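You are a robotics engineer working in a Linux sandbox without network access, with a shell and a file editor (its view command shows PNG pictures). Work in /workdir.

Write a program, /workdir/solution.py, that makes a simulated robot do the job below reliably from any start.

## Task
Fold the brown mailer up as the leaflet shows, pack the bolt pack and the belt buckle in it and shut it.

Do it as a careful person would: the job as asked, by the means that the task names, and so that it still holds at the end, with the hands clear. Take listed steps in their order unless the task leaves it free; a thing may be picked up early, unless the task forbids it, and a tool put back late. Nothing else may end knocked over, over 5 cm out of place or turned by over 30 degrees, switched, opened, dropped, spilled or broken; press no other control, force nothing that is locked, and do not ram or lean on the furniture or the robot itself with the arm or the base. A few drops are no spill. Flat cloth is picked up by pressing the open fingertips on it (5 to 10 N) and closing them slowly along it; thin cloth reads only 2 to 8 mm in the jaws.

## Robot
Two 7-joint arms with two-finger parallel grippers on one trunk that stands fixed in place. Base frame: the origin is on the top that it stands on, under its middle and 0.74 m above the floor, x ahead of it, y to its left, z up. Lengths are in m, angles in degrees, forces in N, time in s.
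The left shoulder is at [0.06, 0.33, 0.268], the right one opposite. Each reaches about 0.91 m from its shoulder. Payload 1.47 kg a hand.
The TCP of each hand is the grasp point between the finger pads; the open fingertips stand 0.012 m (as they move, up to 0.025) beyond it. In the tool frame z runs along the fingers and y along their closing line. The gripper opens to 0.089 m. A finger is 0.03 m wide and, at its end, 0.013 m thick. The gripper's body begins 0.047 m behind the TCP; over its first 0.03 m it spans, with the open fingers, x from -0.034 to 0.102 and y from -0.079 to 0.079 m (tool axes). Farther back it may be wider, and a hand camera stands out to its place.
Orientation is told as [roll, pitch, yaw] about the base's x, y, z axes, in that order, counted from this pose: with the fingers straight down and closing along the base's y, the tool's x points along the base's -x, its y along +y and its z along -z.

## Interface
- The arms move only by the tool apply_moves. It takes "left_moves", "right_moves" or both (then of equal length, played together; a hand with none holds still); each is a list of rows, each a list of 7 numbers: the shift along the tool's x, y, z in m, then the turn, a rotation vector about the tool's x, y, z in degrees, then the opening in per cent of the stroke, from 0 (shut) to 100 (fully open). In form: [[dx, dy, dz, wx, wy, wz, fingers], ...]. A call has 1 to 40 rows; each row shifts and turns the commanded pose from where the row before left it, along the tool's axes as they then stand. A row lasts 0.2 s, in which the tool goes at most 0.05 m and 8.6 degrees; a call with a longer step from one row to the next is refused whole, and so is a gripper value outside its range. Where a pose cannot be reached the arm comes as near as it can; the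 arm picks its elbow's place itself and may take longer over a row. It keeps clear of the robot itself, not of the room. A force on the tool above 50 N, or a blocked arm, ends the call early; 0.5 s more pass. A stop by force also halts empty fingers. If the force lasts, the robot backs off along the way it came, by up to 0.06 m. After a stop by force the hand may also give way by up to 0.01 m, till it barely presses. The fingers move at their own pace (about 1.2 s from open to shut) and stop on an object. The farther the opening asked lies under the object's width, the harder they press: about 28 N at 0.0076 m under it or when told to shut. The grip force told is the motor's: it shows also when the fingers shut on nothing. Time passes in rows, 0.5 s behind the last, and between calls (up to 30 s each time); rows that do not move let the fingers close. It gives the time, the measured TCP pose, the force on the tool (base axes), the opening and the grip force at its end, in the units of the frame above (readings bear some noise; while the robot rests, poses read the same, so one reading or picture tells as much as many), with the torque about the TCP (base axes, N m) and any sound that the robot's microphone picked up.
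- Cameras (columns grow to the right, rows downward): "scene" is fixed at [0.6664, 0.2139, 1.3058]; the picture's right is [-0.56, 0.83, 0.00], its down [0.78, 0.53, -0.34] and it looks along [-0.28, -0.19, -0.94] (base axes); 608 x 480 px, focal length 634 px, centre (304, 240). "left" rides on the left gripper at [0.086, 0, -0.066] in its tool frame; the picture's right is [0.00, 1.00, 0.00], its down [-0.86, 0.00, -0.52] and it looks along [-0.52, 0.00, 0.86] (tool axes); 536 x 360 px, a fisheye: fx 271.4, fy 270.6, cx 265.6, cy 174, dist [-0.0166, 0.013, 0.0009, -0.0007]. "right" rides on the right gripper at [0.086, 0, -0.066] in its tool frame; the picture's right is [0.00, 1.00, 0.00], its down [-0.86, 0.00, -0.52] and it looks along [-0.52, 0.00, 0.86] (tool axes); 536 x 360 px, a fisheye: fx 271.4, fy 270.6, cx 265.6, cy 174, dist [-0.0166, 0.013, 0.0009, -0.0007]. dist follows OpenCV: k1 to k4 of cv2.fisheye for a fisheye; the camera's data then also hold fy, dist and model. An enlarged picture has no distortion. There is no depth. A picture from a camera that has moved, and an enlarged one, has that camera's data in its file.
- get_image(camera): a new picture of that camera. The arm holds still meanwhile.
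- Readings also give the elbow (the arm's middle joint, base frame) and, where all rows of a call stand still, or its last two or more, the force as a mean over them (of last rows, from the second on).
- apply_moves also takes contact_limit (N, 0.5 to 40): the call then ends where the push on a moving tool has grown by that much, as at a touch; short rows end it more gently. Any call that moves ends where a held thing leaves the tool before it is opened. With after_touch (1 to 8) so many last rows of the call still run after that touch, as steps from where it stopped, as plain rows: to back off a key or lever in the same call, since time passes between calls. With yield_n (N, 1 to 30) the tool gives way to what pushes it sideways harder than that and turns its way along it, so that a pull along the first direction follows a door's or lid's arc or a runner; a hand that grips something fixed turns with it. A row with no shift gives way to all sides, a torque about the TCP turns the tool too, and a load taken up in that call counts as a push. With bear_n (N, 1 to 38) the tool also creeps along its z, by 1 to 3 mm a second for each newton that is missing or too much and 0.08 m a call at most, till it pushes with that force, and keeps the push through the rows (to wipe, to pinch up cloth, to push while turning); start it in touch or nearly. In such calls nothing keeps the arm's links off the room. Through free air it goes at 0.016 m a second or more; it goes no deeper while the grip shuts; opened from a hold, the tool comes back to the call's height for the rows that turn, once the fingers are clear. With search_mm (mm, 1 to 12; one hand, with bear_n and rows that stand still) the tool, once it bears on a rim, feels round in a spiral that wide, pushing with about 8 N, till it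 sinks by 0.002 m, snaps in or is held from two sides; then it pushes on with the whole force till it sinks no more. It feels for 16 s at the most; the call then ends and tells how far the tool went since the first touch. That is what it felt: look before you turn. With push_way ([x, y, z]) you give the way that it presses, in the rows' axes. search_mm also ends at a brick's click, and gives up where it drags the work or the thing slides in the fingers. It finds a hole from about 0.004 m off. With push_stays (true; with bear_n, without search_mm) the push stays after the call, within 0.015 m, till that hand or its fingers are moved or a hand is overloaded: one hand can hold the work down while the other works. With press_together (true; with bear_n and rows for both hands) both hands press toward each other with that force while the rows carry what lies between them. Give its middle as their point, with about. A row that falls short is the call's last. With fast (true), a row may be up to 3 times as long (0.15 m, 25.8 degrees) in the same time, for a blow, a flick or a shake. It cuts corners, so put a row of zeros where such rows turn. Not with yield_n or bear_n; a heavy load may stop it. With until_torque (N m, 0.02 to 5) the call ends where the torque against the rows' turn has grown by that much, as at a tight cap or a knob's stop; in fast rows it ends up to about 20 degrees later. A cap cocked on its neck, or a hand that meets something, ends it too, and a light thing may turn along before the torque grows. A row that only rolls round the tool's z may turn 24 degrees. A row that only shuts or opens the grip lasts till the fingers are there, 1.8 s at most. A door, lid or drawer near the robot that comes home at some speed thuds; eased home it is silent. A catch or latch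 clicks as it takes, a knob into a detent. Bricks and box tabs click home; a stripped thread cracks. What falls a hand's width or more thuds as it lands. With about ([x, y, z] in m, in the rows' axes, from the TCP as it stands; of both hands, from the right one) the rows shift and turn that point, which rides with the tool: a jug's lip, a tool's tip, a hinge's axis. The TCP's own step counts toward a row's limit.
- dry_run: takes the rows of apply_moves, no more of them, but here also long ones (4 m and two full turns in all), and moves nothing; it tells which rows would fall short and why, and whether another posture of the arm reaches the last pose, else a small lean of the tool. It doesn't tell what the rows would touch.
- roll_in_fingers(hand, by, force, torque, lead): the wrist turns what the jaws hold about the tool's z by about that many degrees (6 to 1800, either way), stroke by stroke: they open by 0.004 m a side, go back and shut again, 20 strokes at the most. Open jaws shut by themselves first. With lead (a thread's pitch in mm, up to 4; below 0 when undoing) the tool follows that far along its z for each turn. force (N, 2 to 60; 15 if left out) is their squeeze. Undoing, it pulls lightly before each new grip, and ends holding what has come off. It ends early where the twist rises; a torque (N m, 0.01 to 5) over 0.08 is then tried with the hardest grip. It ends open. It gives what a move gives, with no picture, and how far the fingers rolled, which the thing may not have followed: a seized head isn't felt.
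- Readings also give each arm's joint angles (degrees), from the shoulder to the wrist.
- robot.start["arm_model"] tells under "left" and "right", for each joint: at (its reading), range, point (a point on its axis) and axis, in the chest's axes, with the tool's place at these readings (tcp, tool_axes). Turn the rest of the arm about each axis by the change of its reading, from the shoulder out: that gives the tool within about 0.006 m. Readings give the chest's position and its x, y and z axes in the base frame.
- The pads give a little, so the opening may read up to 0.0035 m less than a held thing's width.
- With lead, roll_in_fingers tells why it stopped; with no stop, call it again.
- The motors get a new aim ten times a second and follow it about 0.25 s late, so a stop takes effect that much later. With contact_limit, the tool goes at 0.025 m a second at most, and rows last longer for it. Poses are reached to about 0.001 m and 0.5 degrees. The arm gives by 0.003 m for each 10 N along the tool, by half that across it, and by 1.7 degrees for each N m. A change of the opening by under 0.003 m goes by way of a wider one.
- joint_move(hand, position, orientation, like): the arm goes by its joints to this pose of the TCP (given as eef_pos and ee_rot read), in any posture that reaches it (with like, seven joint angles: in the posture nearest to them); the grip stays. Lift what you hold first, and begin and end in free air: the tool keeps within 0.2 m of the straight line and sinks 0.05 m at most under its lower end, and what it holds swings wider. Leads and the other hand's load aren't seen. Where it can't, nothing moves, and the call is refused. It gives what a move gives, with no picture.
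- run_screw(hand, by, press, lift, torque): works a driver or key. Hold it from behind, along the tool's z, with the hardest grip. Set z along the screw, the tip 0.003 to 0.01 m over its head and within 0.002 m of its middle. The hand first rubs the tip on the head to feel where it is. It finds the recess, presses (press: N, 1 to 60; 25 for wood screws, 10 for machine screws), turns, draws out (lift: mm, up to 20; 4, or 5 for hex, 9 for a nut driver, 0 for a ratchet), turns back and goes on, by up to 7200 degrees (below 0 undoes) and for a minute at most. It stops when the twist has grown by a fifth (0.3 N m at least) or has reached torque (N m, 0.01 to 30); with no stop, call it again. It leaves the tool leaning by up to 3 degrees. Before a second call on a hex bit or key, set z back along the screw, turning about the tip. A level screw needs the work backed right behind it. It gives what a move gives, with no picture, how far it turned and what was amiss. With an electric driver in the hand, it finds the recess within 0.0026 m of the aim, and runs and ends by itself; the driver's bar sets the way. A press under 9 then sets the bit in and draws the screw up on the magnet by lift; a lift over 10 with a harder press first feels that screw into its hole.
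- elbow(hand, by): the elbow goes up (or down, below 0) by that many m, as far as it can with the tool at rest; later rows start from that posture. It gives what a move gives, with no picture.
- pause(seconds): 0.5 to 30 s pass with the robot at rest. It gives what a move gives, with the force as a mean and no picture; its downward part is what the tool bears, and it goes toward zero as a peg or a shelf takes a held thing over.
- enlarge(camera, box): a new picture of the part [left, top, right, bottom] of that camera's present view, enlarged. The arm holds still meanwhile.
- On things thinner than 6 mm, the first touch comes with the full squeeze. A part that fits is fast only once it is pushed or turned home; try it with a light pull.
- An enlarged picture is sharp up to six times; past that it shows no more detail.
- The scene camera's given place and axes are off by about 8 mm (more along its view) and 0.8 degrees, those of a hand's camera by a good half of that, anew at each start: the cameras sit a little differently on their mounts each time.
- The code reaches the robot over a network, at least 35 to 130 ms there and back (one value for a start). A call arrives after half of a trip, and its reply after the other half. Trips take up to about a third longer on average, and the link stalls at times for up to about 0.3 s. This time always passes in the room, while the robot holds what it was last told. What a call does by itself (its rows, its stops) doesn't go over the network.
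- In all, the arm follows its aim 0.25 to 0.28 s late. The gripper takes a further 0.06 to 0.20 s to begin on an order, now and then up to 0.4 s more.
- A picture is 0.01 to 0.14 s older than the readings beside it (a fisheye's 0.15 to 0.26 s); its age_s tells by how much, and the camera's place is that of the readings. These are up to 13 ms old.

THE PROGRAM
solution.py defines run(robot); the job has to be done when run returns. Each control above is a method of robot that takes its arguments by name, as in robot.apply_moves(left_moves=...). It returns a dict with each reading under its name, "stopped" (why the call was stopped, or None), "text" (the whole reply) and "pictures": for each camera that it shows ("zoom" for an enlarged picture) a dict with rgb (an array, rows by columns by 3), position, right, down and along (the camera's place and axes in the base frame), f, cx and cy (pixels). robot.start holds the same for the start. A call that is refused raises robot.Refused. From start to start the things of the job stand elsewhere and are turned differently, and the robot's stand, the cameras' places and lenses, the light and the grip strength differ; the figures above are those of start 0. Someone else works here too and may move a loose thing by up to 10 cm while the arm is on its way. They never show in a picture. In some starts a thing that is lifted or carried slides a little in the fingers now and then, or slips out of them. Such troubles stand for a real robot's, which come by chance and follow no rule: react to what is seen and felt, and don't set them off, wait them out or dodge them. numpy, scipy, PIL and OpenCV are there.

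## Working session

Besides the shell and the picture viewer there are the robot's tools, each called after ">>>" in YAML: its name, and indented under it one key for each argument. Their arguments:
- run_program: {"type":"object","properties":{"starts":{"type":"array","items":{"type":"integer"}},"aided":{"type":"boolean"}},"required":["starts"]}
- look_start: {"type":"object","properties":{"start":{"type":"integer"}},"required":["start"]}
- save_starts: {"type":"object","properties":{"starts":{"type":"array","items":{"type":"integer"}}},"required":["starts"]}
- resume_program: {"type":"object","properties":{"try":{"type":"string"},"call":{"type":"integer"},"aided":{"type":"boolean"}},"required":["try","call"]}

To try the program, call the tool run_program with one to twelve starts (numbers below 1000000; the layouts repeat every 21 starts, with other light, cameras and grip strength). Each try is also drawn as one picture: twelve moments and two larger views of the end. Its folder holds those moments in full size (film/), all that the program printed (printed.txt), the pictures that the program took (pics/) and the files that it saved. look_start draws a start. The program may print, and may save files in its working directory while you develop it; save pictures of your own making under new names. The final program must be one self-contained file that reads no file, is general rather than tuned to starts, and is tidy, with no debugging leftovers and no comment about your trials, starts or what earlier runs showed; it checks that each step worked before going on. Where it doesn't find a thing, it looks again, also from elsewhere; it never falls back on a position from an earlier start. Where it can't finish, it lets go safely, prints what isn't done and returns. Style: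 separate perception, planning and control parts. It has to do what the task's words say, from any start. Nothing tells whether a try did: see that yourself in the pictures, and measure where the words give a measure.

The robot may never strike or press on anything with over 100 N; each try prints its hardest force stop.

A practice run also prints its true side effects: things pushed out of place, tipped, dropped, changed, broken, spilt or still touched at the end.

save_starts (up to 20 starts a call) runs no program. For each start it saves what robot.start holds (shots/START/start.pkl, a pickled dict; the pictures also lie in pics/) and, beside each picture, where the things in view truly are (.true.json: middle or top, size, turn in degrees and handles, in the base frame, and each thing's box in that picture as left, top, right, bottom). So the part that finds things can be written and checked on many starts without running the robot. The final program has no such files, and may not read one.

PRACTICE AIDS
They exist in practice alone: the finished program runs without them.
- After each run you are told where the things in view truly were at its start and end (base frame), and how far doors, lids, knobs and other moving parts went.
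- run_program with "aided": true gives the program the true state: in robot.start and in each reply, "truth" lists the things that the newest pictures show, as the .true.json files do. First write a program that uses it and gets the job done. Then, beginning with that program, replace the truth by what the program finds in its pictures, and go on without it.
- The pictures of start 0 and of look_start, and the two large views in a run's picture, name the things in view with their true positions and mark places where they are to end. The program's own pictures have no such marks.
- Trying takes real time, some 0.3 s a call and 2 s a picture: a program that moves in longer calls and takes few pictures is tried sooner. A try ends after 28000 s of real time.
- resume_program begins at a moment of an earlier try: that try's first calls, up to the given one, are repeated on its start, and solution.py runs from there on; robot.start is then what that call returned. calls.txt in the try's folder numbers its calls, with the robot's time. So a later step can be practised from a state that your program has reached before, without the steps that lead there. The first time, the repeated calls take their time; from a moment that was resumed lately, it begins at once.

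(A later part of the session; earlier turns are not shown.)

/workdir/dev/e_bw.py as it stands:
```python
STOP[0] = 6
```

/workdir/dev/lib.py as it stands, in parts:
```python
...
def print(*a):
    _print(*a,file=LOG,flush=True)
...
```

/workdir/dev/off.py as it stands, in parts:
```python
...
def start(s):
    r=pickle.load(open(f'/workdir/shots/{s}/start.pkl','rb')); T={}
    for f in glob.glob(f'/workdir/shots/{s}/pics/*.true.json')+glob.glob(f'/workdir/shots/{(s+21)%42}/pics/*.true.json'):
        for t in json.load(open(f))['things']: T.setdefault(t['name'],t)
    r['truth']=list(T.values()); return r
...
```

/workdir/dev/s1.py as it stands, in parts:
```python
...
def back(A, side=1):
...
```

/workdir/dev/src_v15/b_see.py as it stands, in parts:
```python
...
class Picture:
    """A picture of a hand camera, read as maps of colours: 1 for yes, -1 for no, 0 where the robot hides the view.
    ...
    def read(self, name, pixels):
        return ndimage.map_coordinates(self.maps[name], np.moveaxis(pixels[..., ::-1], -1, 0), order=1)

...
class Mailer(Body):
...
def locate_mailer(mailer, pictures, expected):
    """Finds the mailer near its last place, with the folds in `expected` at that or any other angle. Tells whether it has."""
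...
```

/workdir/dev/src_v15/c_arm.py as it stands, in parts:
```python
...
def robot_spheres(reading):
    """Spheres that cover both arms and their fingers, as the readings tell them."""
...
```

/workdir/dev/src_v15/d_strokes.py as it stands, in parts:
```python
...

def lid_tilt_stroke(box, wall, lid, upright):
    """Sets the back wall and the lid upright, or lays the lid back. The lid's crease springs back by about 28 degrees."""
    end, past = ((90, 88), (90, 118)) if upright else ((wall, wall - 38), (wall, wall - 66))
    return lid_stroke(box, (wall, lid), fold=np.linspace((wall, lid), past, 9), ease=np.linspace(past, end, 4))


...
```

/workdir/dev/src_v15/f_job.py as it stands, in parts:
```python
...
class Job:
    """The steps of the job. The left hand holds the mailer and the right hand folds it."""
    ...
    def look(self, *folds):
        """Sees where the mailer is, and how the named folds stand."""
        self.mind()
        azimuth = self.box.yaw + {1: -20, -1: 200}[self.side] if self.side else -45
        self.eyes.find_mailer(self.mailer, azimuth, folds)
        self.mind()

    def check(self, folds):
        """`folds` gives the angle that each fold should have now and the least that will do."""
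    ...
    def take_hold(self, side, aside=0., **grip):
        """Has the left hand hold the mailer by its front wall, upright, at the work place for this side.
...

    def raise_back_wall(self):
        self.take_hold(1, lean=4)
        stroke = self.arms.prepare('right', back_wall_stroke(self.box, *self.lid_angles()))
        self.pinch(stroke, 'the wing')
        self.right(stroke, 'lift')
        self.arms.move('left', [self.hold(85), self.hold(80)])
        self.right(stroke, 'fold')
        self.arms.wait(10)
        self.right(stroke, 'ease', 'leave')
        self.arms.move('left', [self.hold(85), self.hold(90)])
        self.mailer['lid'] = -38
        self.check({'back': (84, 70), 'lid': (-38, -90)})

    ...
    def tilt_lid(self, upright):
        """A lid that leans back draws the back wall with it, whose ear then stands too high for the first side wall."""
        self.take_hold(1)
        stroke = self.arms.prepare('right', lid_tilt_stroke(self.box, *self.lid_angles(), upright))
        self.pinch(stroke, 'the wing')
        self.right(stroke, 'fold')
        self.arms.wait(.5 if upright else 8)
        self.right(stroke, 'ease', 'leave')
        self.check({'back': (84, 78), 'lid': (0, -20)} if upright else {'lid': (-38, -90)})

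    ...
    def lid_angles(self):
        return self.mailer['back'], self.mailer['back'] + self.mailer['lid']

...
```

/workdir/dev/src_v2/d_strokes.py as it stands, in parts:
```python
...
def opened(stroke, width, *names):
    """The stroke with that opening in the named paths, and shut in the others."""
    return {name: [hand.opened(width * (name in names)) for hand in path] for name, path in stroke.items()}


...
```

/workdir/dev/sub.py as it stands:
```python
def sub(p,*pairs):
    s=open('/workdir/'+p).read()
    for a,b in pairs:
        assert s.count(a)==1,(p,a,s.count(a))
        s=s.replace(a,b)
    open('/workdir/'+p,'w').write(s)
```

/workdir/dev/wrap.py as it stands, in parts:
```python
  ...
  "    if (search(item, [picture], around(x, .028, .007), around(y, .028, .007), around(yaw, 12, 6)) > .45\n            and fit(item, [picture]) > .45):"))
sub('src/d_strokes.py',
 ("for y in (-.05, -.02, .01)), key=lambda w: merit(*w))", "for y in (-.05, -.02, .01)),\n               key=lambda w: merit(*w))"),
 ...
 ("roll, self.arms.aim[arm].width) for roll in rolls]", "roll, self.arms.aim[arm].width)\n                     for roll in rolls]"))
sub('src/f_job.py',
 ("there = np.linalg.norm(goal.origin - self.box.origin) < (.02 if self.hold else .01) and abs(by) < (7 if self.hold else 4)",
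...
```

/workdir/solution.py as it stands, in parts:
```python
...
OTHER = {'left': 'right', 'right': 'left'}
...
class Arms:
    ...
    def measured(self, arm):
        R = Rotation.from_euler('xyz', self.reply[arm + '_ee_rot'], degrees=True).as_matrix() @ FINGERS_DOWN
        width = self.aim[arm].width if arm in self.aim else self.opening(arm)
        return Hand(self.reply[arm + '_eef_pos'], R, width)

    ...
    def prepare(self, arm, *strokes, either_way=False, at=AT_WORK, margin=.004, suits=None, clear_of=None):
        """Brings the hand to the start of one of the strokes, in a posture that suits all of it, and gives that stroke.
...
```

>>> run_program:
  starts: [170]
  aided: true

```text
start 170: the program ran to its end; ended at 304 s after 152 calls; force stops 0; side effects: kit box front is still touched; picture: runs/081_start170/film.png
truly, at the start (base frame, m): brown mailer middle [0.24, -0.045, 0.002], turned 83.0 degrees; bolt pack middle [0.247, -0.382, 0.009], turned 75.0 degrees; brown mailer inside top [0.236, -0.045, 0.003], turned 83.0 degrees; belt buckle middle [0.2, 0.281, 0.011], turned 80.0 degrees; brown mailer right front ear middle [0.34, 0.058, 0.002], turned to -0.0 degrees (shut 90.0, open 0.0); brown mailer right inner wall middle [0.264, 0.148, 0.002], turned to 0.0 degrees (shut 90.0, open 0.0); brown mailer right wall top middle [0.26, 0.114, 0.002], turned to 0.0 degrees (shut 90.0, open 0.0); brown mailer right outer wall middle [0.255, 0.079, 0.002], turned to -0.0 degrees (shut 90.0, open 0.0); brown mailer left front ear middle [0.311, -0.17, 0.002], turned to -0.0 degrees (shut 90.0, open 0.0); brown mailer front wall middle [0.327, -0.056, 0.002], turned to 0.0 degrees (shut 90.0, open 0.0); brown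 mailer left wall top middle [0.219, -0.204, 0.002], turned to 0.0 degrees (shut 90.0, open 0.0); brown mailer left inner wall middle [0.215, -0.238, 0.002], turned to 0.0 degrees (shut 90.0, open 0.0); brown mailer left outer wall middle [0.224, -0.169, 0.002], turned to -0.0 degrees (shut 90.0, open 0.0); brown mailer right back ear middle [0.168, 0.08, 0.002], turned to 0.0 degrees (shut 90.0, open 0.0); brown mailer left back ear middle [0.139, -0.148, 0.002], turned to 0.0 degrees (shut 90.0, open 0.0); brown mailer back wall middle [0.152, -0.034, 0.002], turned to -0.0 degrees (shut 90.0, open 0.0)
truly, at the end (base frame, m): brown mailer middle [0.296, -0.066, 0.002], turned -61.0 degrees; bolt pack middle [0.247, -0.382, 0.009], turned 75.0 degrees; brown mailer inside top [0.3, -0.064, 0.003], turned -61.0 degrees; belt buckle middle [0.2, 0.281, 0.011], turned 80.0 degrees; brown mailer front wall middle [0.247, -0.093, 0.033], turned to 89.5 degrees (shut 90.0, open 0.0); brown mailer left front ear middle [0.191, 0.007, 0.032], turned to 0.1 degrees (shut 90.0, open 0.0); brown mailer left outer wall middle [0.236, 0.044, 0.002], turned to 0.2 degrees (shut 90.0, open 0.0); brown mailer back wall middle [0.348, -0.037, 0.033], turned to 85.2 degrees (shut 90.0, open 0.0); brown mailer left wall top middle [0.219, 0.074, 0.002], turned to 0.4 degrees (shut 90.0, open 0.0); brown mailer left back ear middle [0.296, 0.065, 0.031], turned to -10.3 degrees (shut 90.0, open 0.0); brown mailer right front ear middle [0.312, -0.16, 0.032], turned to 89.7 degrees (shut 90.0, open 0.0); brown mailer lid middle [0.355, -0.033, 0.119], turned to -0.4 degrees (shut 90.0, open 0.0); brown mailer left lid wing middle [0.304, 0.059, 0.119], turned to 0.1 degrees (shut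 90.0, open 0.0); brown mailer left inner wall middle [0.202, 0.104, 0.002], turned to 0.2 degrees (shut 90.0, open 0.0); brown mailer right lid wing middle [0.406, -0.125, 0.119], turned to 0.4 degrees (shut 90.0, open 0.0); brown mailer right back ear middle [0.371, -0.129, 0.034], turned to 86.7 degrees (shut 90.0, open 0.0)
truly, parts that move: brown mailer right front ear turns from 90 (shut) to 0 (open) degrees: -0 at the start, -0 to 150.8 on the way, 89.7 at the end; brown mailer right inner wall turns from 90 (shut) to 0 (open) degrees: 0 at the start, 0 to 0 on the way, -0 at the end; brown mailer right wall top turns from 90 (shut) to 0 (open) degrees: 0 at the start, 0 to 0 on the way, -0 at the end; brown mailer right outer wall turns from 90 (shut) to 0 (open) degrees: -0 at the start, -0 to 0.7 on the way, 0.1 at the end; brown mailer left front ear turns from 90 (shut) to 0 (open) degrees: -0 at the start, -0 to 0.1 on the way, 0.1 at the end; brown mailer front wall turns from 90 (shut) to 0 (open) degrees: 0 at the start, 0 to 130 on the way, 89.5 at the end; brown mailer left wall top turns from 90 (shut) to 0 (open) degrees: 0 at the start, 0 to 0.5 on the way, 0.4 at the end; brown mailer left inner wall turns from 90 (shut) to 0 (open) degrees: 0 at the start, 0 to 0.3 on the way, 0.2 at the end
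The mailer is folded, packed and shut.
```

```bash
cd /workdir && cp dev/solution_v15.py solution.py; awk '/^STEP 3/,/^STEP 6/' runs/081_start170/log.txt | grep -v 'fit p\|prepare' | cut -c1-170; head -c 700 runs/080_start170/pics/126_right.json; echo; sed -n '/^class Picture/,/^# ====/p' src/b_see.py | head -50; sed -n '/^def locate_mailer/,/^def /p' src/b_see.py;  sed -n '/^def fold_search\|^def turn_folds\|Turns the folds/,/^def /p' src/b_see.py | head -30
```

```text
STEP 3 folding the back wall t127 
  t139 l reach<take_hold  F[0 1 1] w0.0500 M0.291,-0.034,56  
  t140 l take_hold<raise_back_wall  F[-1  1  4] w0.0027 M0.305,-0.044,55 fw=86 
  t147 l take_hold<raise_back_wall  F[1 0 5] w0.0027 M0.290,-0.071,-60 fw=90 
 SEEN p16 [  0.2918  -0.072  -60.1698] err [ 0.8 -1.  -0.2] fw=89/90 
  t159 r pinch<raise_back_wall  F[0 0 0] w0.0399 M0.291,-0.070,-60  
  t161 r pinch<raise_back_wall  F[-1  1 -1] w0.0033 M0.291,-0.070,-60  
  t164 r raise_back_wall<f  F[4 2 2] w0.0033 M0.284,-0.071,-61 tilt3 bw=56 fw=94 l=12 
  t166 l raise_back_wall<f  F[-3  0  1] w0.0034 M0.286,-0.071,-61 tilt2 bw=58 fw=83 l=10 
  t168 r raise_back_wall<f  F[ 4 -1 25] w0.0028 M0.287,-0.071,-61 bw=141 fw=80 lbe=-6 l=-65 rbe=-6 rlw=-2 
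  t181 r raise_back_wall<f  F[-3  2 -1] w0.0028 M0.290,-0.070,-60 tilt1 bw=86 lbe=-10 l=-31 rbe=-10 
  t184 r raise_back_wall<f  F[ 0 -1  0] w0.0399 M0.290,-0.070,-60 tilt1 bw=80 
  t185 l raise_back_wall<f  F[-1  0  1] w0.0030 M0.289,-0.069,-60 tilt1 bw=78 fw=89 
 SEEN p18 [  0.2918  -0.0701 -60.0008] err [ 2.8 -1.1 -0. ] fw=89/89 bw=76/78 l=-33/-35 lbe=0/-10 
STEP 4 folding the first ears t194 
  t195 l let_go<take_hold  F[-1  0  0] w0.0030 M0.289,-0.069,-60 fw=87 l=-36 
  t197 l let_go<take_hold  F[0 0 0] w0.0557 M0.296,-0.066,-61 fw=65 
  t198 l let_go<take_hold  F[ 0 -1  0] w0.0557 M0.296,-0.066,-61  
 SEEN p19 [  0.2975  -0.0683 -60.8482] err [ 1.5 -2.3  0.2] fw=66/65 bw=75/77 l=-31/-36 rbe=0/-10 
  t222 l reach<take_hold  F[-1  0  0] w0.0500 M0.296,-0.066,-61  
  t224 l take_hold<fold_ears  F[ 1 -1  4] w0.0028 M0.283,-0.074,-61 fw=86 
  t224 l take_hold<fold_ears  F[ 0 -1  0] w0.0028 M0.296,-0.066,-61 fw=90 
 SEEN p20 [  0.2977  -0.0671 -60.987 ] err [ 1.7 -1.1  0. ] fw=89/90 bw=75/75 l=-34/-37 rbe=0/-10 lbe=0/-10 
  t238 r fold_ears<f  F[0 0 0] w0.0001 M0.296,-0.066,-61  
  t242 r fold_ears<f  F[ 0 -1  1] w0.0001 M0.296,-0.066,-61 rfe=151 
  t255 r fold_ears<f  F[0 0 0] w0.0001 M0.296,-0.066,-61 rfe=90 
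  t259 r fold_ears<f  F[0 0 1] w0.0001 M0.296,-0.066,-61  
  t264 r fold_ears<f  F[ 0 -1  0] w0.0001 M0.297,-0.065,-61 bw=72 rbe=148 rfe=92 
  t278 r fold_ears<f  F[ 0 -1  0] w0.0001 M0.296,-0.066,-61 bw=70 rbe=87 rfe=90 
 SEEN p21 [  0.2987  -0.0661 -61.435 ] err [ 2.7 -0.1 -0.4] fw=89/90 bw=72/72 l=-36/-38 rfe=88/90 rbe=88/87 lbe=0/-10 
STEP 5 setting the back wall upright t281 
  t288 r pinch<tilt_lid  F[0 0 1] w0.0401 M0.296,-0.066,-61  
  t290 r pinch<tilt_lid  F[-1  0  0] w0.0026 M0.296,-0.066,-61 bw=72 
  t296 r tilt_lid<f  F[-1 -1  4] w0.0026 M0.297,-0.065,-61 bw=90 l=28 
  t299 r tilt_lid<f  F[0 1 3] w0.0032 M0.296,-0.065,-61  
  t301 r tilt_lid<f  F[ 0  0 -1] w0.0402 M0.296,-0.066,-61 bw=86 
 SEEN p22 [  0.2979  -0.0658 -61.2897] err [ 1.9  0.2 -0.3] fw=89/90 bw=86/85 l=-1/-0 rfe=88/90 rbe=89/87 lbe=0/-10 
{"position": [0.3481, -0.2237, 0.3383], "right": [0.9843, 0.1764, -0.005], "down": [0.1701, -0.9563, -0.2378], "along": [-0.0468, 0.2332, -0.9713], "f": 271.4, "cx": 265.6, "cy": 174.0, "fy": 270.6, "dist": [-0.0166, 0.013, 0.0009, -0.0007], "model": "fisheye", "age_s": 0.173}
class Picture:
    """A picture of a hand camera, read as maps of colours: 1 for yes, -1 for no, 0 where the robot hides the view.

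    `mount` is the camera's own error (shift and turn in its axes), which all its pictures share."""

    def __init__(self, data, mount, robot_spheres):
        self.place, self.mount = np.array(data['position'], float), mount
        self.axes = Rotation.from_matrix(np.array([data['right'], data['down'], data['along']]).T).as_matrix()
        self.focal, self.centre = np.array([data['f'], data['fy']]), np.array([data['cx'], data['cy']])
        self.lens = [*data['dist'][::-1], 1]
        smooth = cv2.GaussianBlur(unclipped(data['rgb']), (0, 0), .8) + 7
        self.maps = {'clear': self.unhidden(smooth, *robot_spheres)}
        # Colours are told relative to the light blue table, which takes out the camera's cast and exposure.
        colour = np.log(np.dstack([smooth[..., [0, 2]] / smooth[..., 1:2], smooth.mean(2)]))
        table = np.stack(np.meshgrid(np.arange(.02, .31, .004), np.arange(-.5, .39, .004), [0.]), -1).reshape(-1, 3)
        pixels = self.project(table)
        column, row = pixels[self.read('clear', pixels) > .99].astype(int).T
        if len(row) < 500:
            raise NoWay('the table is not in view')
        coolness = colour[row, column] @ (-1, 1, 0)
        bluish = colour[row, column][coolness > np.percentile(coolness, 92) - .1]
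        reddish, blue, light = (colour - np.median(bluish, 0)).transpose(2, 0, 1)
        warmth = (reddish - blue) / 2
        is_table = np.minimum((.08 - np.hypot(reddish, blue) / 1.41) / .04, (light + .85) / .2)
        is_card = np.minimum((.1 - np.abs(warmth - .395)) / .03, (light + 1.9) / .2)
        maps = dict(table=is_table, card=is_card, ground=np.maximum(is_table, is_card), red=(reddish - .65) / .1,
                    blue=(blue - .02) / .03, dark=np.min([-is_table, -light / .2, (.28 - warmth) / .03], 0),
                    white=np.minimum((.08 - np.abs(warmth - .14)) / .03, (light + .7) / .2))
        self.maps.update({name: np.clip(value, -1, 1) * self.maps['clear'] for name, value in maps.items()})
        self.maps.update(warmth=np.clip(warmth, 0, .42) / .2, thing=-self.maps['ground'], other=-self.maps['card'])

    def unhidden(self, image, centres, radii):
        rows, columns = image.shape[:2]
        off = (np.dstack(np.meshgrid(np.arange(1.5, columns, 4), np.arange(1.5, rows, 4))) - self.centre) / self.focal
        angle = np.linalg.norm(off, axis=2, keepdims=True)
        rays = np.dstack([off * np.sinc(angle / np.pi), np.cos(angle)]) @ self.axes.T
        reach = np.linalg.norm(centres - self.place, axis=1)
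        far = reach > radii + .025
        hidden = (rays @ (centres - self.place)[far].T > np.sqrt(reach[far] ** 2 - radii[far] ** 2)).any(2)
        clear = cv2.resize((~hidden).astype(np.uint8), (columns, rows), interpolation=cv2.INTER_NEAREST)
        return cv2.erode(clear * (angle.repeat(4, 0).repeat(4, 1)[:rows, :columns, 0] < 1.08), np.ones((5, 5)),
                         borderValue=0).astype(np.float32)

    @property
    def eye(self):
        return self.place + self.axes @ self.mount[:3]

    def project(self, points):
        d = (points - self.eye) @ (self.axes @ Rotation.from_rotvec(self.mount[3:]).as_matrix())
        off = np.hypot(d[..., 0], d[..., 1]) + 1e-12
def locate_mailer(mailer, pictures, expected):
    """Finds the mailer near its last place, with the folds in `expected` at that or any other angle. Tells whether it has."""
    before = mailer.values.copy()
    loose = [key for key in PANELS if key in expected or mailer[key] and key not in mailer.fixed]
    for span in (0, .13):
        if span:
            search(mailer, pictures, around(before[0], span, .013), around(before[1], span, .013), around(before[2], 48, 6))
        fit(mailer, pictures, loose)
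        for _ in range(2):
            swing_to_fit(mailer, pictures, expected)
            share = fit(mailer, pictures, loose)
        if share > .6:
            return True
        mailer.values[:] = before
    return False


def locate_item(item, picture, middle, span, box):
    """Turns the folds to where the silhouette suits the pictures best.
    Each stays at its expected angle unless the gain is clear."""
    slots, usual = [mailer.slot(key) for key in expected], np.array(list(expected.values()))
    sizes = np.array([min(100, sum(len(mailer.slabs[i].fill) for i in mailer.branch(key))) for key in expected])
    choices = [[a for a in around(angle, 144, 9) if (-75 if key == 'lid' else -9) < a < 140] for key, angle in expected.items()]

    def merit(angles):
        mailer.values[slots] = angles
        return (sum(overlap(mailer, picture) for picture in pictures)
                - sizes @ np.interp(np.abs(angles - usual), (0, 18, 140), (0, 3, 5)))
    mailer.values[slots] = max(product(*choices), key=merit)


def match_edges(body, picture, reach):
```

```bash
cd /workdir && cat > dev/t40.py <<'EOF'
exec(open("/workdir/dev/off.py").read())
from PIL import Image
def load(n,mount,reading):
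    d=json.load(open(f'/workdir/runs/080_start170/pics/{n}.json')); d['rgb']=np.array(Image.open(f'/workdir/runs/080_start170/pics/{n}.png').convert('RGB'))
    return Picture(d,mount,robot_spheres(reading))
for n,p,exp in (('106_right',16,{}),('126_right',18,{'back':84,'lid':-38}),('139_right',19,{'front':65}),('171_right',21,{}),('184_right',22,{'back':84,'lid':0})):
    P=pickle.load(open(f'/workdir/runs/081_start170/p{p}.pkl','rb')); M=Mailer(); M.values[:]=P['mailer']
    ok=locate_mailer(M,[load(n,P['mount'],P['reading'])],exp)
    print(n,ok,M.values[:3].round(4),{k:round(M[k],1) for k in ('front','back','lid')})
EOF
export OMP_NUM_THREADS=1 OPENBLAS_NUM_THREADS=1; python3 dev/t40.py; sed -n 1,1p runs/080_start170/calls.txt; sed -n 80,100p runs/081_start170/calls.txt | tr '\n' ';'
python3 - <<'EOF'
from PIL import Image
import glob
a=['runs/080_start170/pics/106_right.png','runs/080_start170/pics/126_right.png','runs/080_start170/pics/139_right.png']
import pickle
W,H=536,360
im=Image.new('RGB',(W*3,H*2))
for i,n in enumerate(a): im.paste(Image.open('/workdir/'+n),(i*W,0))
for i,p in enumerate((16,17,19)): im.paste(Image.fromarray(pickle.load(open(f'/workdir/runs/081_start170/p{p}.pkl','rb'))['data']['rgb']),(i*W,H))
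im.save('/tmp/m170b.png')
EOF
```

```text
106_right True [  0.2919  -0.0722 -59.8134] {'front': 89.4, 'back': 0.0, 'lid': 0.0}
126_right True [  0.2916  -0.0736 -60.1123] {'front': 90.5, 'back': 67.7, 'lid': -25.4}
139_right True [  0.2977  -0.0705 -60.5994] {'front': 66.2, 'back': 68.2, 'lid': -26.9}
171_right True [  0.3022  -0.0702 -60.5   ] {'front': 86.2, 'back': 68.8, 'lid': -31.3}
184_right True [  0.298   -0.0674 -61.3812] {'front': 89.3, 'back': 74.4, 'lid': 0.4}
1 1.5 s joint_move
80 138.8 s apply_moves;81 140.4 s apply_moves;82 147.0 s apply_moves;83 149.7 s joint_move;84 150.8 s pause;85 150.8 s get_image;86 154.8 s joint_move;87 156.0 s apply_moves;88 156.1 s dry_run;89 159.3 s apply_moves;90 160.9 s apply_moves;91 164.5 s apply_moves;92 165.6 s apply_moves;93 168.1 s apply_moves;94 178.7 s pause;95 181.3 s apply_moves;96 183.7 s apply_moves;97 184.8 s apply_moves;98 186.7 s joint_move;99 188.4 s joint_move;100 189.4 s pause;
```

View /tmp/m170b.png

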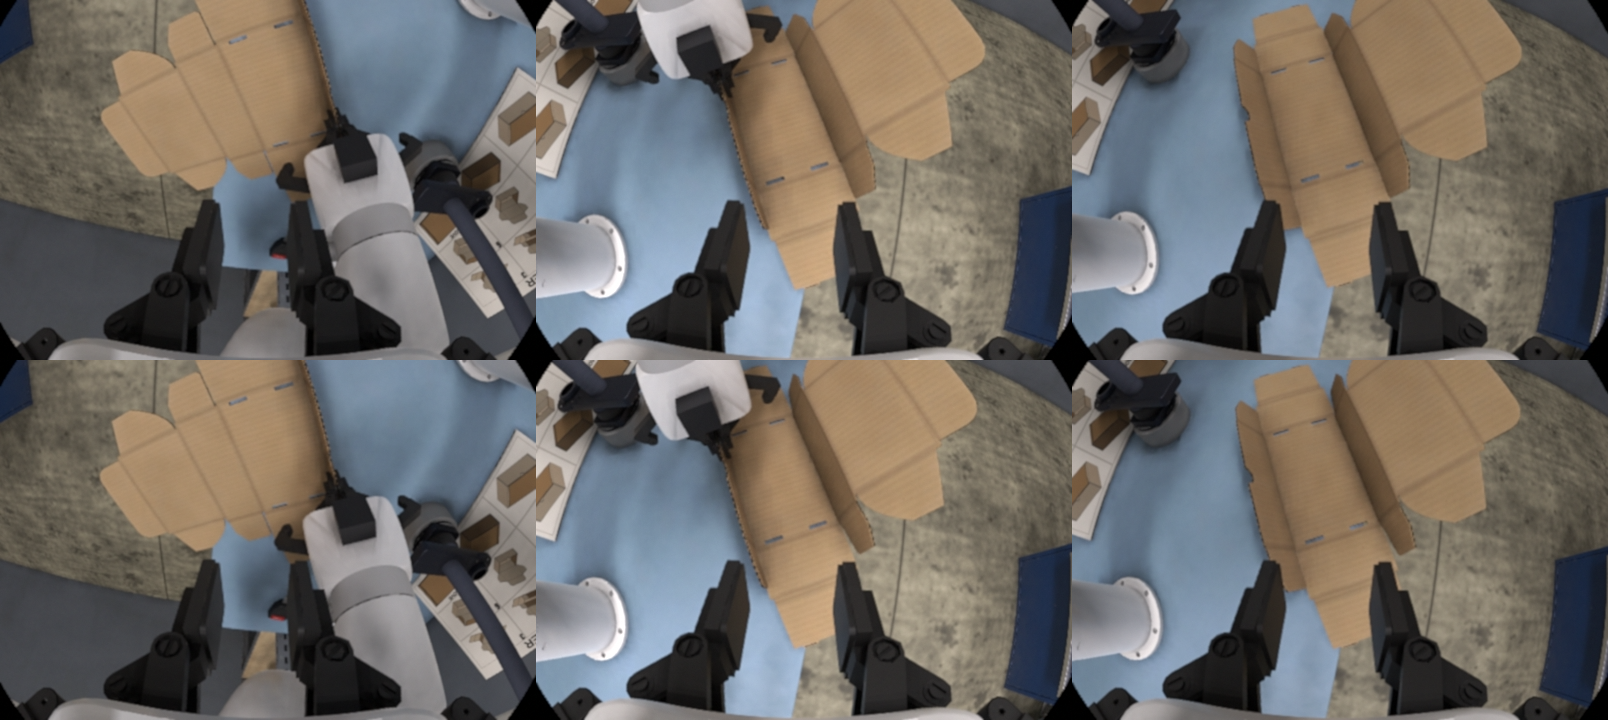

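```bash
cd /workdir && sed -n '91,$p' dev/hook.py | cut -c1-260; ls runs/081_start170 | grep '^s0'; grep -l "STATES" dev/*.py dev/*.sh | head; cat dev/sub.py
```

```text
    self.arms.room = Room(*s['room'])
    for h in OTHER:
        self.eyes.mounts[h][:] = s['mounts'][h]; p, R, w = s['aim'][h]; self.arms.aim[h] = Hand(p, np.array(R), w)
    self.shift, self.bulge, self.side = s['shift'], s['bulge'], s['side']
    self.free_half = s.get('free_half', 1)
    if s['hold']:
        f, kw = s['hold']; self.hold = partial(holder, Frame(f['x'], f['y'], f['yaw'], f['side']), **kw)
    self.mind(); FIRST[0] = s['step']; self.eyes.last = robot.start
Job.__init__ = _restore
def _through(self, arm, stroke, other_stays=True):
    text = self.robot.dry_run(**self.rows(arm, whole(stroke)))['text']
    if 'short' in text: trace('   DRY', len(whole(stroke)), np.round(self.joints(arm)), text[:260])
    return 'fall short' not in text or 'other arm' in text and not other_stays
_move0 = Arms.move
def _predicting(self, arm, path, *a, **k):
    q0, aim = self.joints(arm), self.aim[arm]
    try: return _move0(self, arm, path, *a, **k)
    finally:
        q = self.joints(arm); T = follow(arm, q0, [aim] + list(path))[0][:, 0]
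        if np.linalg.norm(self.aim[arm].p - path[-1].p) < .001 and np.abs(T[-1] - q).max() > 8 or self.reply['stopped'] and 'blocked' in self.reply['stopped']:
            trace('   DEV', np.round(q0), np.round(T[-1]), np.round(q), 'J4max %.0f' % T[:, 3].max())
        g = self.room.gaps(arm, q, None)[:8].min()
        if g < .012: trace('   NEAR %.3f' % g, np.round(q))
Arms.move = _predicting
Arms.gets_through = _through
def _short(self, a, k, out):
    for l in self.reply['text'].splitlines():
        if 'out of reach' in l: trace('   SHORT', l[:200])
_wrap(Arms, 'note', _short)

_swing = Arms.swing
def _swinging(self, arm, posture, hand=None):
    q0 = self.joints(arm)
    try: return _swing(self, arm, posture, hand)
    except BaseException as e: trace('   SWING', repr(e)[:200]); raise
    finally:
        q = self.joints(arm); d = np.abs(q - posture).max(); e = np.linalg.norm(spheres(arm, q) - spheres(arm, posture), axis=2).max()
        L = np.linspace(q0, q, 30); g = self.room.gaps(arm, L, self.joints(OTHER[arm]))
        print('J', arm[0], int(hand is not None), *q0.round(1), *posture.round(1), *q.round(1), '%.3f %.3f %.1f' % (e, g[:10].min(), self.reply['t']), file=JLOG, flush=True)
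        if e > .04 or g[:10].min() < .008: trace('   OFF t%.0f' % self.reply['t'], arm[0], 'goal' if hand else 'way', q0.round(), posture.round(), q.round(), 'moved %.3f gap %.3f #%d odd %.0f' % (e, g[:10].min(), g[:10].min(1).argmin(), oddness(arm, posture)[0
JLOG = open('joints.txt', 'w')
Arms.swing = _swinging
_route = Route.__init__
def _routing(self, room, arm, start, goal, other, attempt=0):
    _route(self, room, arm, start, goal, other, attempt)
    if self.wanted < .027 or not self.waypoints: trace('   ROUTE', arm[0], '%.3f' % self.wanted, len(self.waypoints), start.round(), goal.round())
Route.__init__ = _routing
s00_0.pkl
s01_20.pkl
s02_61.pkl
s03_127.pkl
s04_194.pkl
s05_280.pkl
dev/hook.py
dev/res.py
dev/states.py
def sub(p,*pairs):
    s=open('/workdir/'+p).read()
    for a,b in pairs:
        assert s.count(a)==1,(p,a,s.count(a))
        s=s.replace(a,b)
    open('/workdir/'+p,'w').write(s)
```

```bash
cd /workdir && python3 - <<'EOF'
exec(open('dev/sub.py').read())
sub('src/d_strokes.py',
('''def lid_tilt_stroke(box, wall, lid, upright):
    """Sets the back wall and the lid upright, or lays the lid back. The lid's crease springs back by about 28 degrees."""
    end, past = ((90, 88), (90, 118)) if upright else ((wall, wall - 38), (wall, wall - 66))
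''','''def lid_tilt_stroke(box, wall, lid, bend):
    """Bends the lid back (below 0) or brings it up with the back wall. Its crease springs back by about 28 degrees."""
    end, past = ((wall, wall + bend), (wall, wall + bend - 28)) if bend < 0 else ((90, 88 + bend), (90, 118 + bend))
'''))
sub('src/f_job.py',
('''    def raise_back_wall(self):
        self.take_hold(1, lean=4)
''','''    def raise_back_wall(self):
        """Once its ears are folded the back wall cannot be creased any further, so a doubtful first crease is gone over again."""
        self.take_hold(1, lean=4)
        least = 73 if self.mailer['back'] < 45 else 68
'''),
("self.check({'back': (84, 70), 'lid': (-38, -90)})","self.check({'back': (84, least), 'lid': (-38, -90)})"),
('''        """A lid that leans back draws the back wall with it, whose ear then stands too high for the first side wall."""
        self.take_hold(1)
        stroke = self.arms.prepare('right', lid_tilt_stroke(self.box, *self.lid_angles(), upright))
''','''        """A lid that leans back draws the back wall with it, whose ear then stands too high for the first side wall.

        A lid that is up already is tipped further forwards, so that its weight helps the wall."""
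        self.take_hold(1)
        bend = np.clip(self.mailer['lid'] + 16, 0, 26) if upright else -38
        stroke = self.arms.prepare('right', lid_tilt_stroke(self.box, *self.lid_angles(), bend))
'''),
("self.check({'back': (84, 78), 'lid': (0, -20)} if upright else {'lid': (-38, -90)})",
 "self.check({'back': (84, 78), 'lid': (bend, -20)} if upright else {'lid': (bend, -90)})"))
import pickle, numpy as np
def plain(x):
    if isinstance(x,dict): return {k:plain(v) for k,v in x.items()}
    if isinstance(x,(list,tuple)): return [plain(v) for v in x]
    if isinstance(x,np.ndarray): return x.tolist()
    if isinstance(x,np.generic): return x.item()
    return x
A=plain(pickle.load(open('runs/081_start170/s04_194.pkl','rb'))); A['step']=3; A['t']=196.2; A['mailer'][:3]=[.2916,-.0736,-60.1]; A['mailer'][5:7]=[69,-26]
B=plain(pickle.load(open('runs/081_start170/s05_280.pkl','rb'))); B['step']=5; B['t']=282.3; B['mailer'][:3]=[.301,-.069,-60.6]; B['mailer'][5:7]=[68,-30]
open('dev/e_bw.py','w').write('STOP[0] = 8\nSTATES[:] = '+repr([A,B])+'''
_r2 = Job.__init__
def _again(self, robot):
    _r2(self, robot)
    if robot.start.get('t', 0) > 1:
        for h in OTHER:
            w = self.arms.aim[h].width; self.arms.aim[h] = self.arms.measured(h).opened(w)
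        self.look('back', 'lid')
Job.__init__ = _again
''')
print(A['mailer'],B['mailer'])
EOF
sh dev/mk.sh e_bw; python3 -c "import ast;ast.parse(open('/workdir/solution.py').read())"
```

```text
[0.2916, -0.0736, -60.1, 0.0, 89.27684452673216, 69, -26, 0.0, 0.0, 0.0, 0.0, 0.0, 0.0, 0.0, 0.0, 0.0, 0.0, 0.0, 0.0, 0.0] [0.301, -0.069, -60.6, 0.0, 88.83885992020556, 68, -30, 0.0, 87.93355265043608, 88.04829222348897, 0.0, 0.0, 0.0, 0.0, 0.0, 0.0, 0.0, 0.0, 0.0, 0.0]
```

>>> resume_program:
  try: "080_start170"
  call: 140
  aided: true

```text
start 170: the program ran to its end; ended at 773 s after 221 calls; force stops 0; side effects: none; picture: runs/082_start170/film.png
truly, at the start (base frame, m): brown mailer middle [0.24, -0.045, 0.002], turned 83.0 degrees; bolt pack middle [0.247, -0.382, 0.009], turned 75.0 degrees; brown mailer inside top [0.236, -0.045, 0.003], turned 83.0 degrees; belt buckle middle [0.2, 0.281, 0.011], turned 80.0 degrees; brown mailer right front ear middle [0.34, 0.058, 0.002], turned to -0.0 degrees (shut 90.0, open 0.0); brown mailer right inner wall middle [0.264, 0.148, 0.002], turned to 0.0 degrees (shut 90.0, open 0.0); brown mailer right wall top middle [0.26, 0.114, 0.002], turned to 0.0 degrees (shut 90.0, open 0.0); brown mailer right outer wall middle [0.255, 0.079, 0.002], turned to -0.0 degrees (shut 90.0, open 0.0); brown mailer left front ear middle [0.311, -0.17, 0.002], turned to -0.0 degrees (shut 90.0, open 0.0); brown mailer front wall middle [0.327, -0.056, 0.002], turned to 0.0 degrees (shut 90.0, open 0.0); brown mailer left wall top middle [0.219, -0.204, 0.002], turned to 0.0 degrees (shut 90.0, open 0.0); brown mailer left inner wall middle [0.215, -0.238, 0.002], turned to 0.0 degrees (shut 90.0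, open 0.0); brown mailer left outer wall middle [0.224, -0.169, 0.002], turned to -0.0 degrees (shut 90.0, open 0.0); brown mailer right back ear middle [0.168, 0.08, 0.002], turned to 0.0 degrees (shut 90.0, open 0.0); brown mailer left back ear middle [0.139, -0.148, 0.002], turned to 0.0 degrees (shut 90.0, open 0.0); brown mailer back wall middle [0.152, -0.034, 0.002], turned to -0.0 degrees (shut 90.0, open 0.0)
truly, at the end (base frame, m): brown mailer middle [0.304, -0.066, 0.002], turned -62.0 degrees; bolt pack middle [0.247, -0.382, 0.009], turned 75.0 degrees; brown mailer inside top [0.308, -0.064, 0.003], turned -62.0 degrees; belt buckle middle [0.2, 0.281, 0.011], turned 80.0 degrees; brown mailer right inner wall middle [0.353, -0.159, 0.071], turned to 69.1 degrees (shut 90.0, open 0.0); brown mailer right wall top middle [0.366, -0.184, 0.055], turned to 33.4 degrees (shut 90.0, open 0.0); brown mailer right lid wing middle [0.413, -0.128, 0.116], turned to 0.8 degrees (shut 90.0, open 0.0); brown mailer right front ear middle [0.305, -0.167, 0.039], turned to 90.6 degrees (shut 90.0, open 0.0); brown mailer right outer wall middle [0.357, -0.166, 0.026], turned to 51.7 degrees (shut 90.0, open 0.0); brown mailer right back ear middle [0.384, -0.128, 0.038], turned to 85.7 degrees (shut 90.0, open 0.0); brown mailer lid middle [0.364, -0.035, 0.116], turned to 25.2 degrees (shut 90.0, open 0.0); brown mailer tuck flap middle [0.36, -0.037, 0.198], turned to -14.3 degrees (shut 90.0, open 0.0); brown mailer front wall middle [0.243, -0.099, 0.03], turned to 65.4 degrees (shut 90.0, open 0.0); brown mailer back wall middle [0.363, -0.035, 0.032], turned to 72.8 degrees (shut 90.0, open 0.0); brown mailer left lid wing middle [0.315, 0.058, 0.116],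 turned to 0.1 degrees (shut 90.0, open 0.0); brown mailer left front ear middle [0.19, 0.003, 0.029], turned to 0.0 degrees (shut 90.0, open 0.0)
truly, parts that move: brown mailer right front ear turns from 90 (shut) to 0 (open) degrees: -0 at the start, -0 to 152.8 on the way, 90.6 at the end; brown mailer right inner wall turns from 90 (shut) to 0 (open) degrees: 0 at the start, 0 to 122.7 on the way, 69.1 at the end; brown mailer right wall top turns from 90 (shut) to 0 (open) degrees: 0 at the start, 0 to 75.2 on the way, 33.4 at the end; brown mailer right outer wall turns from 90 (shut) to 0 (open) degrees: -0 at the start, -0 to 90.7 on the way, 51.7 at the end; brown mailer left front ear turns from 90 (shut) to 0 (open) degrees: -0 at the start, -0 to 0.1 on the way, 0 at the end; brown mailer front wall turns from 90 (shut) to 0 (open) degrees: 0 at the start, 0 to 130.2 on the way, 65.4 at the end; brown mailer left wall top turns from 90 (shut) to 0 (open) degrees: 0 at the start, 0 to 0.5 on the way, 0.3 at the end; brown mailer left inner wall turns from 90 (shut) to 0 (open) degrees: 0 at the start, 0 to 0.3 on the way, 0.2 at the end
Trouble in setting the back wall upright: the back panel stands at 74 degrees
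Trouble in setting the back wall upright: the back panel stands at 78 degrees
Trouble in setting the back wall upright: the back panel stands at 77 degrees
Trouble in setting the back wall upright: the back panel stands at 76 degrees
Trouble in locking the first side wall: the tabs of the side wall have not clicked
Trouble in locking the first side wall: the side wall does not roll in
Trouble in locking the first side wall: the right hand has not got the rolled side wall
Trouble in locking the first side wall: the right hand has not got the rolled side wall
Trouble in locking the first side wall: the side wall does not roll in
Not done: locking the first side wall, laying the lid back.
```

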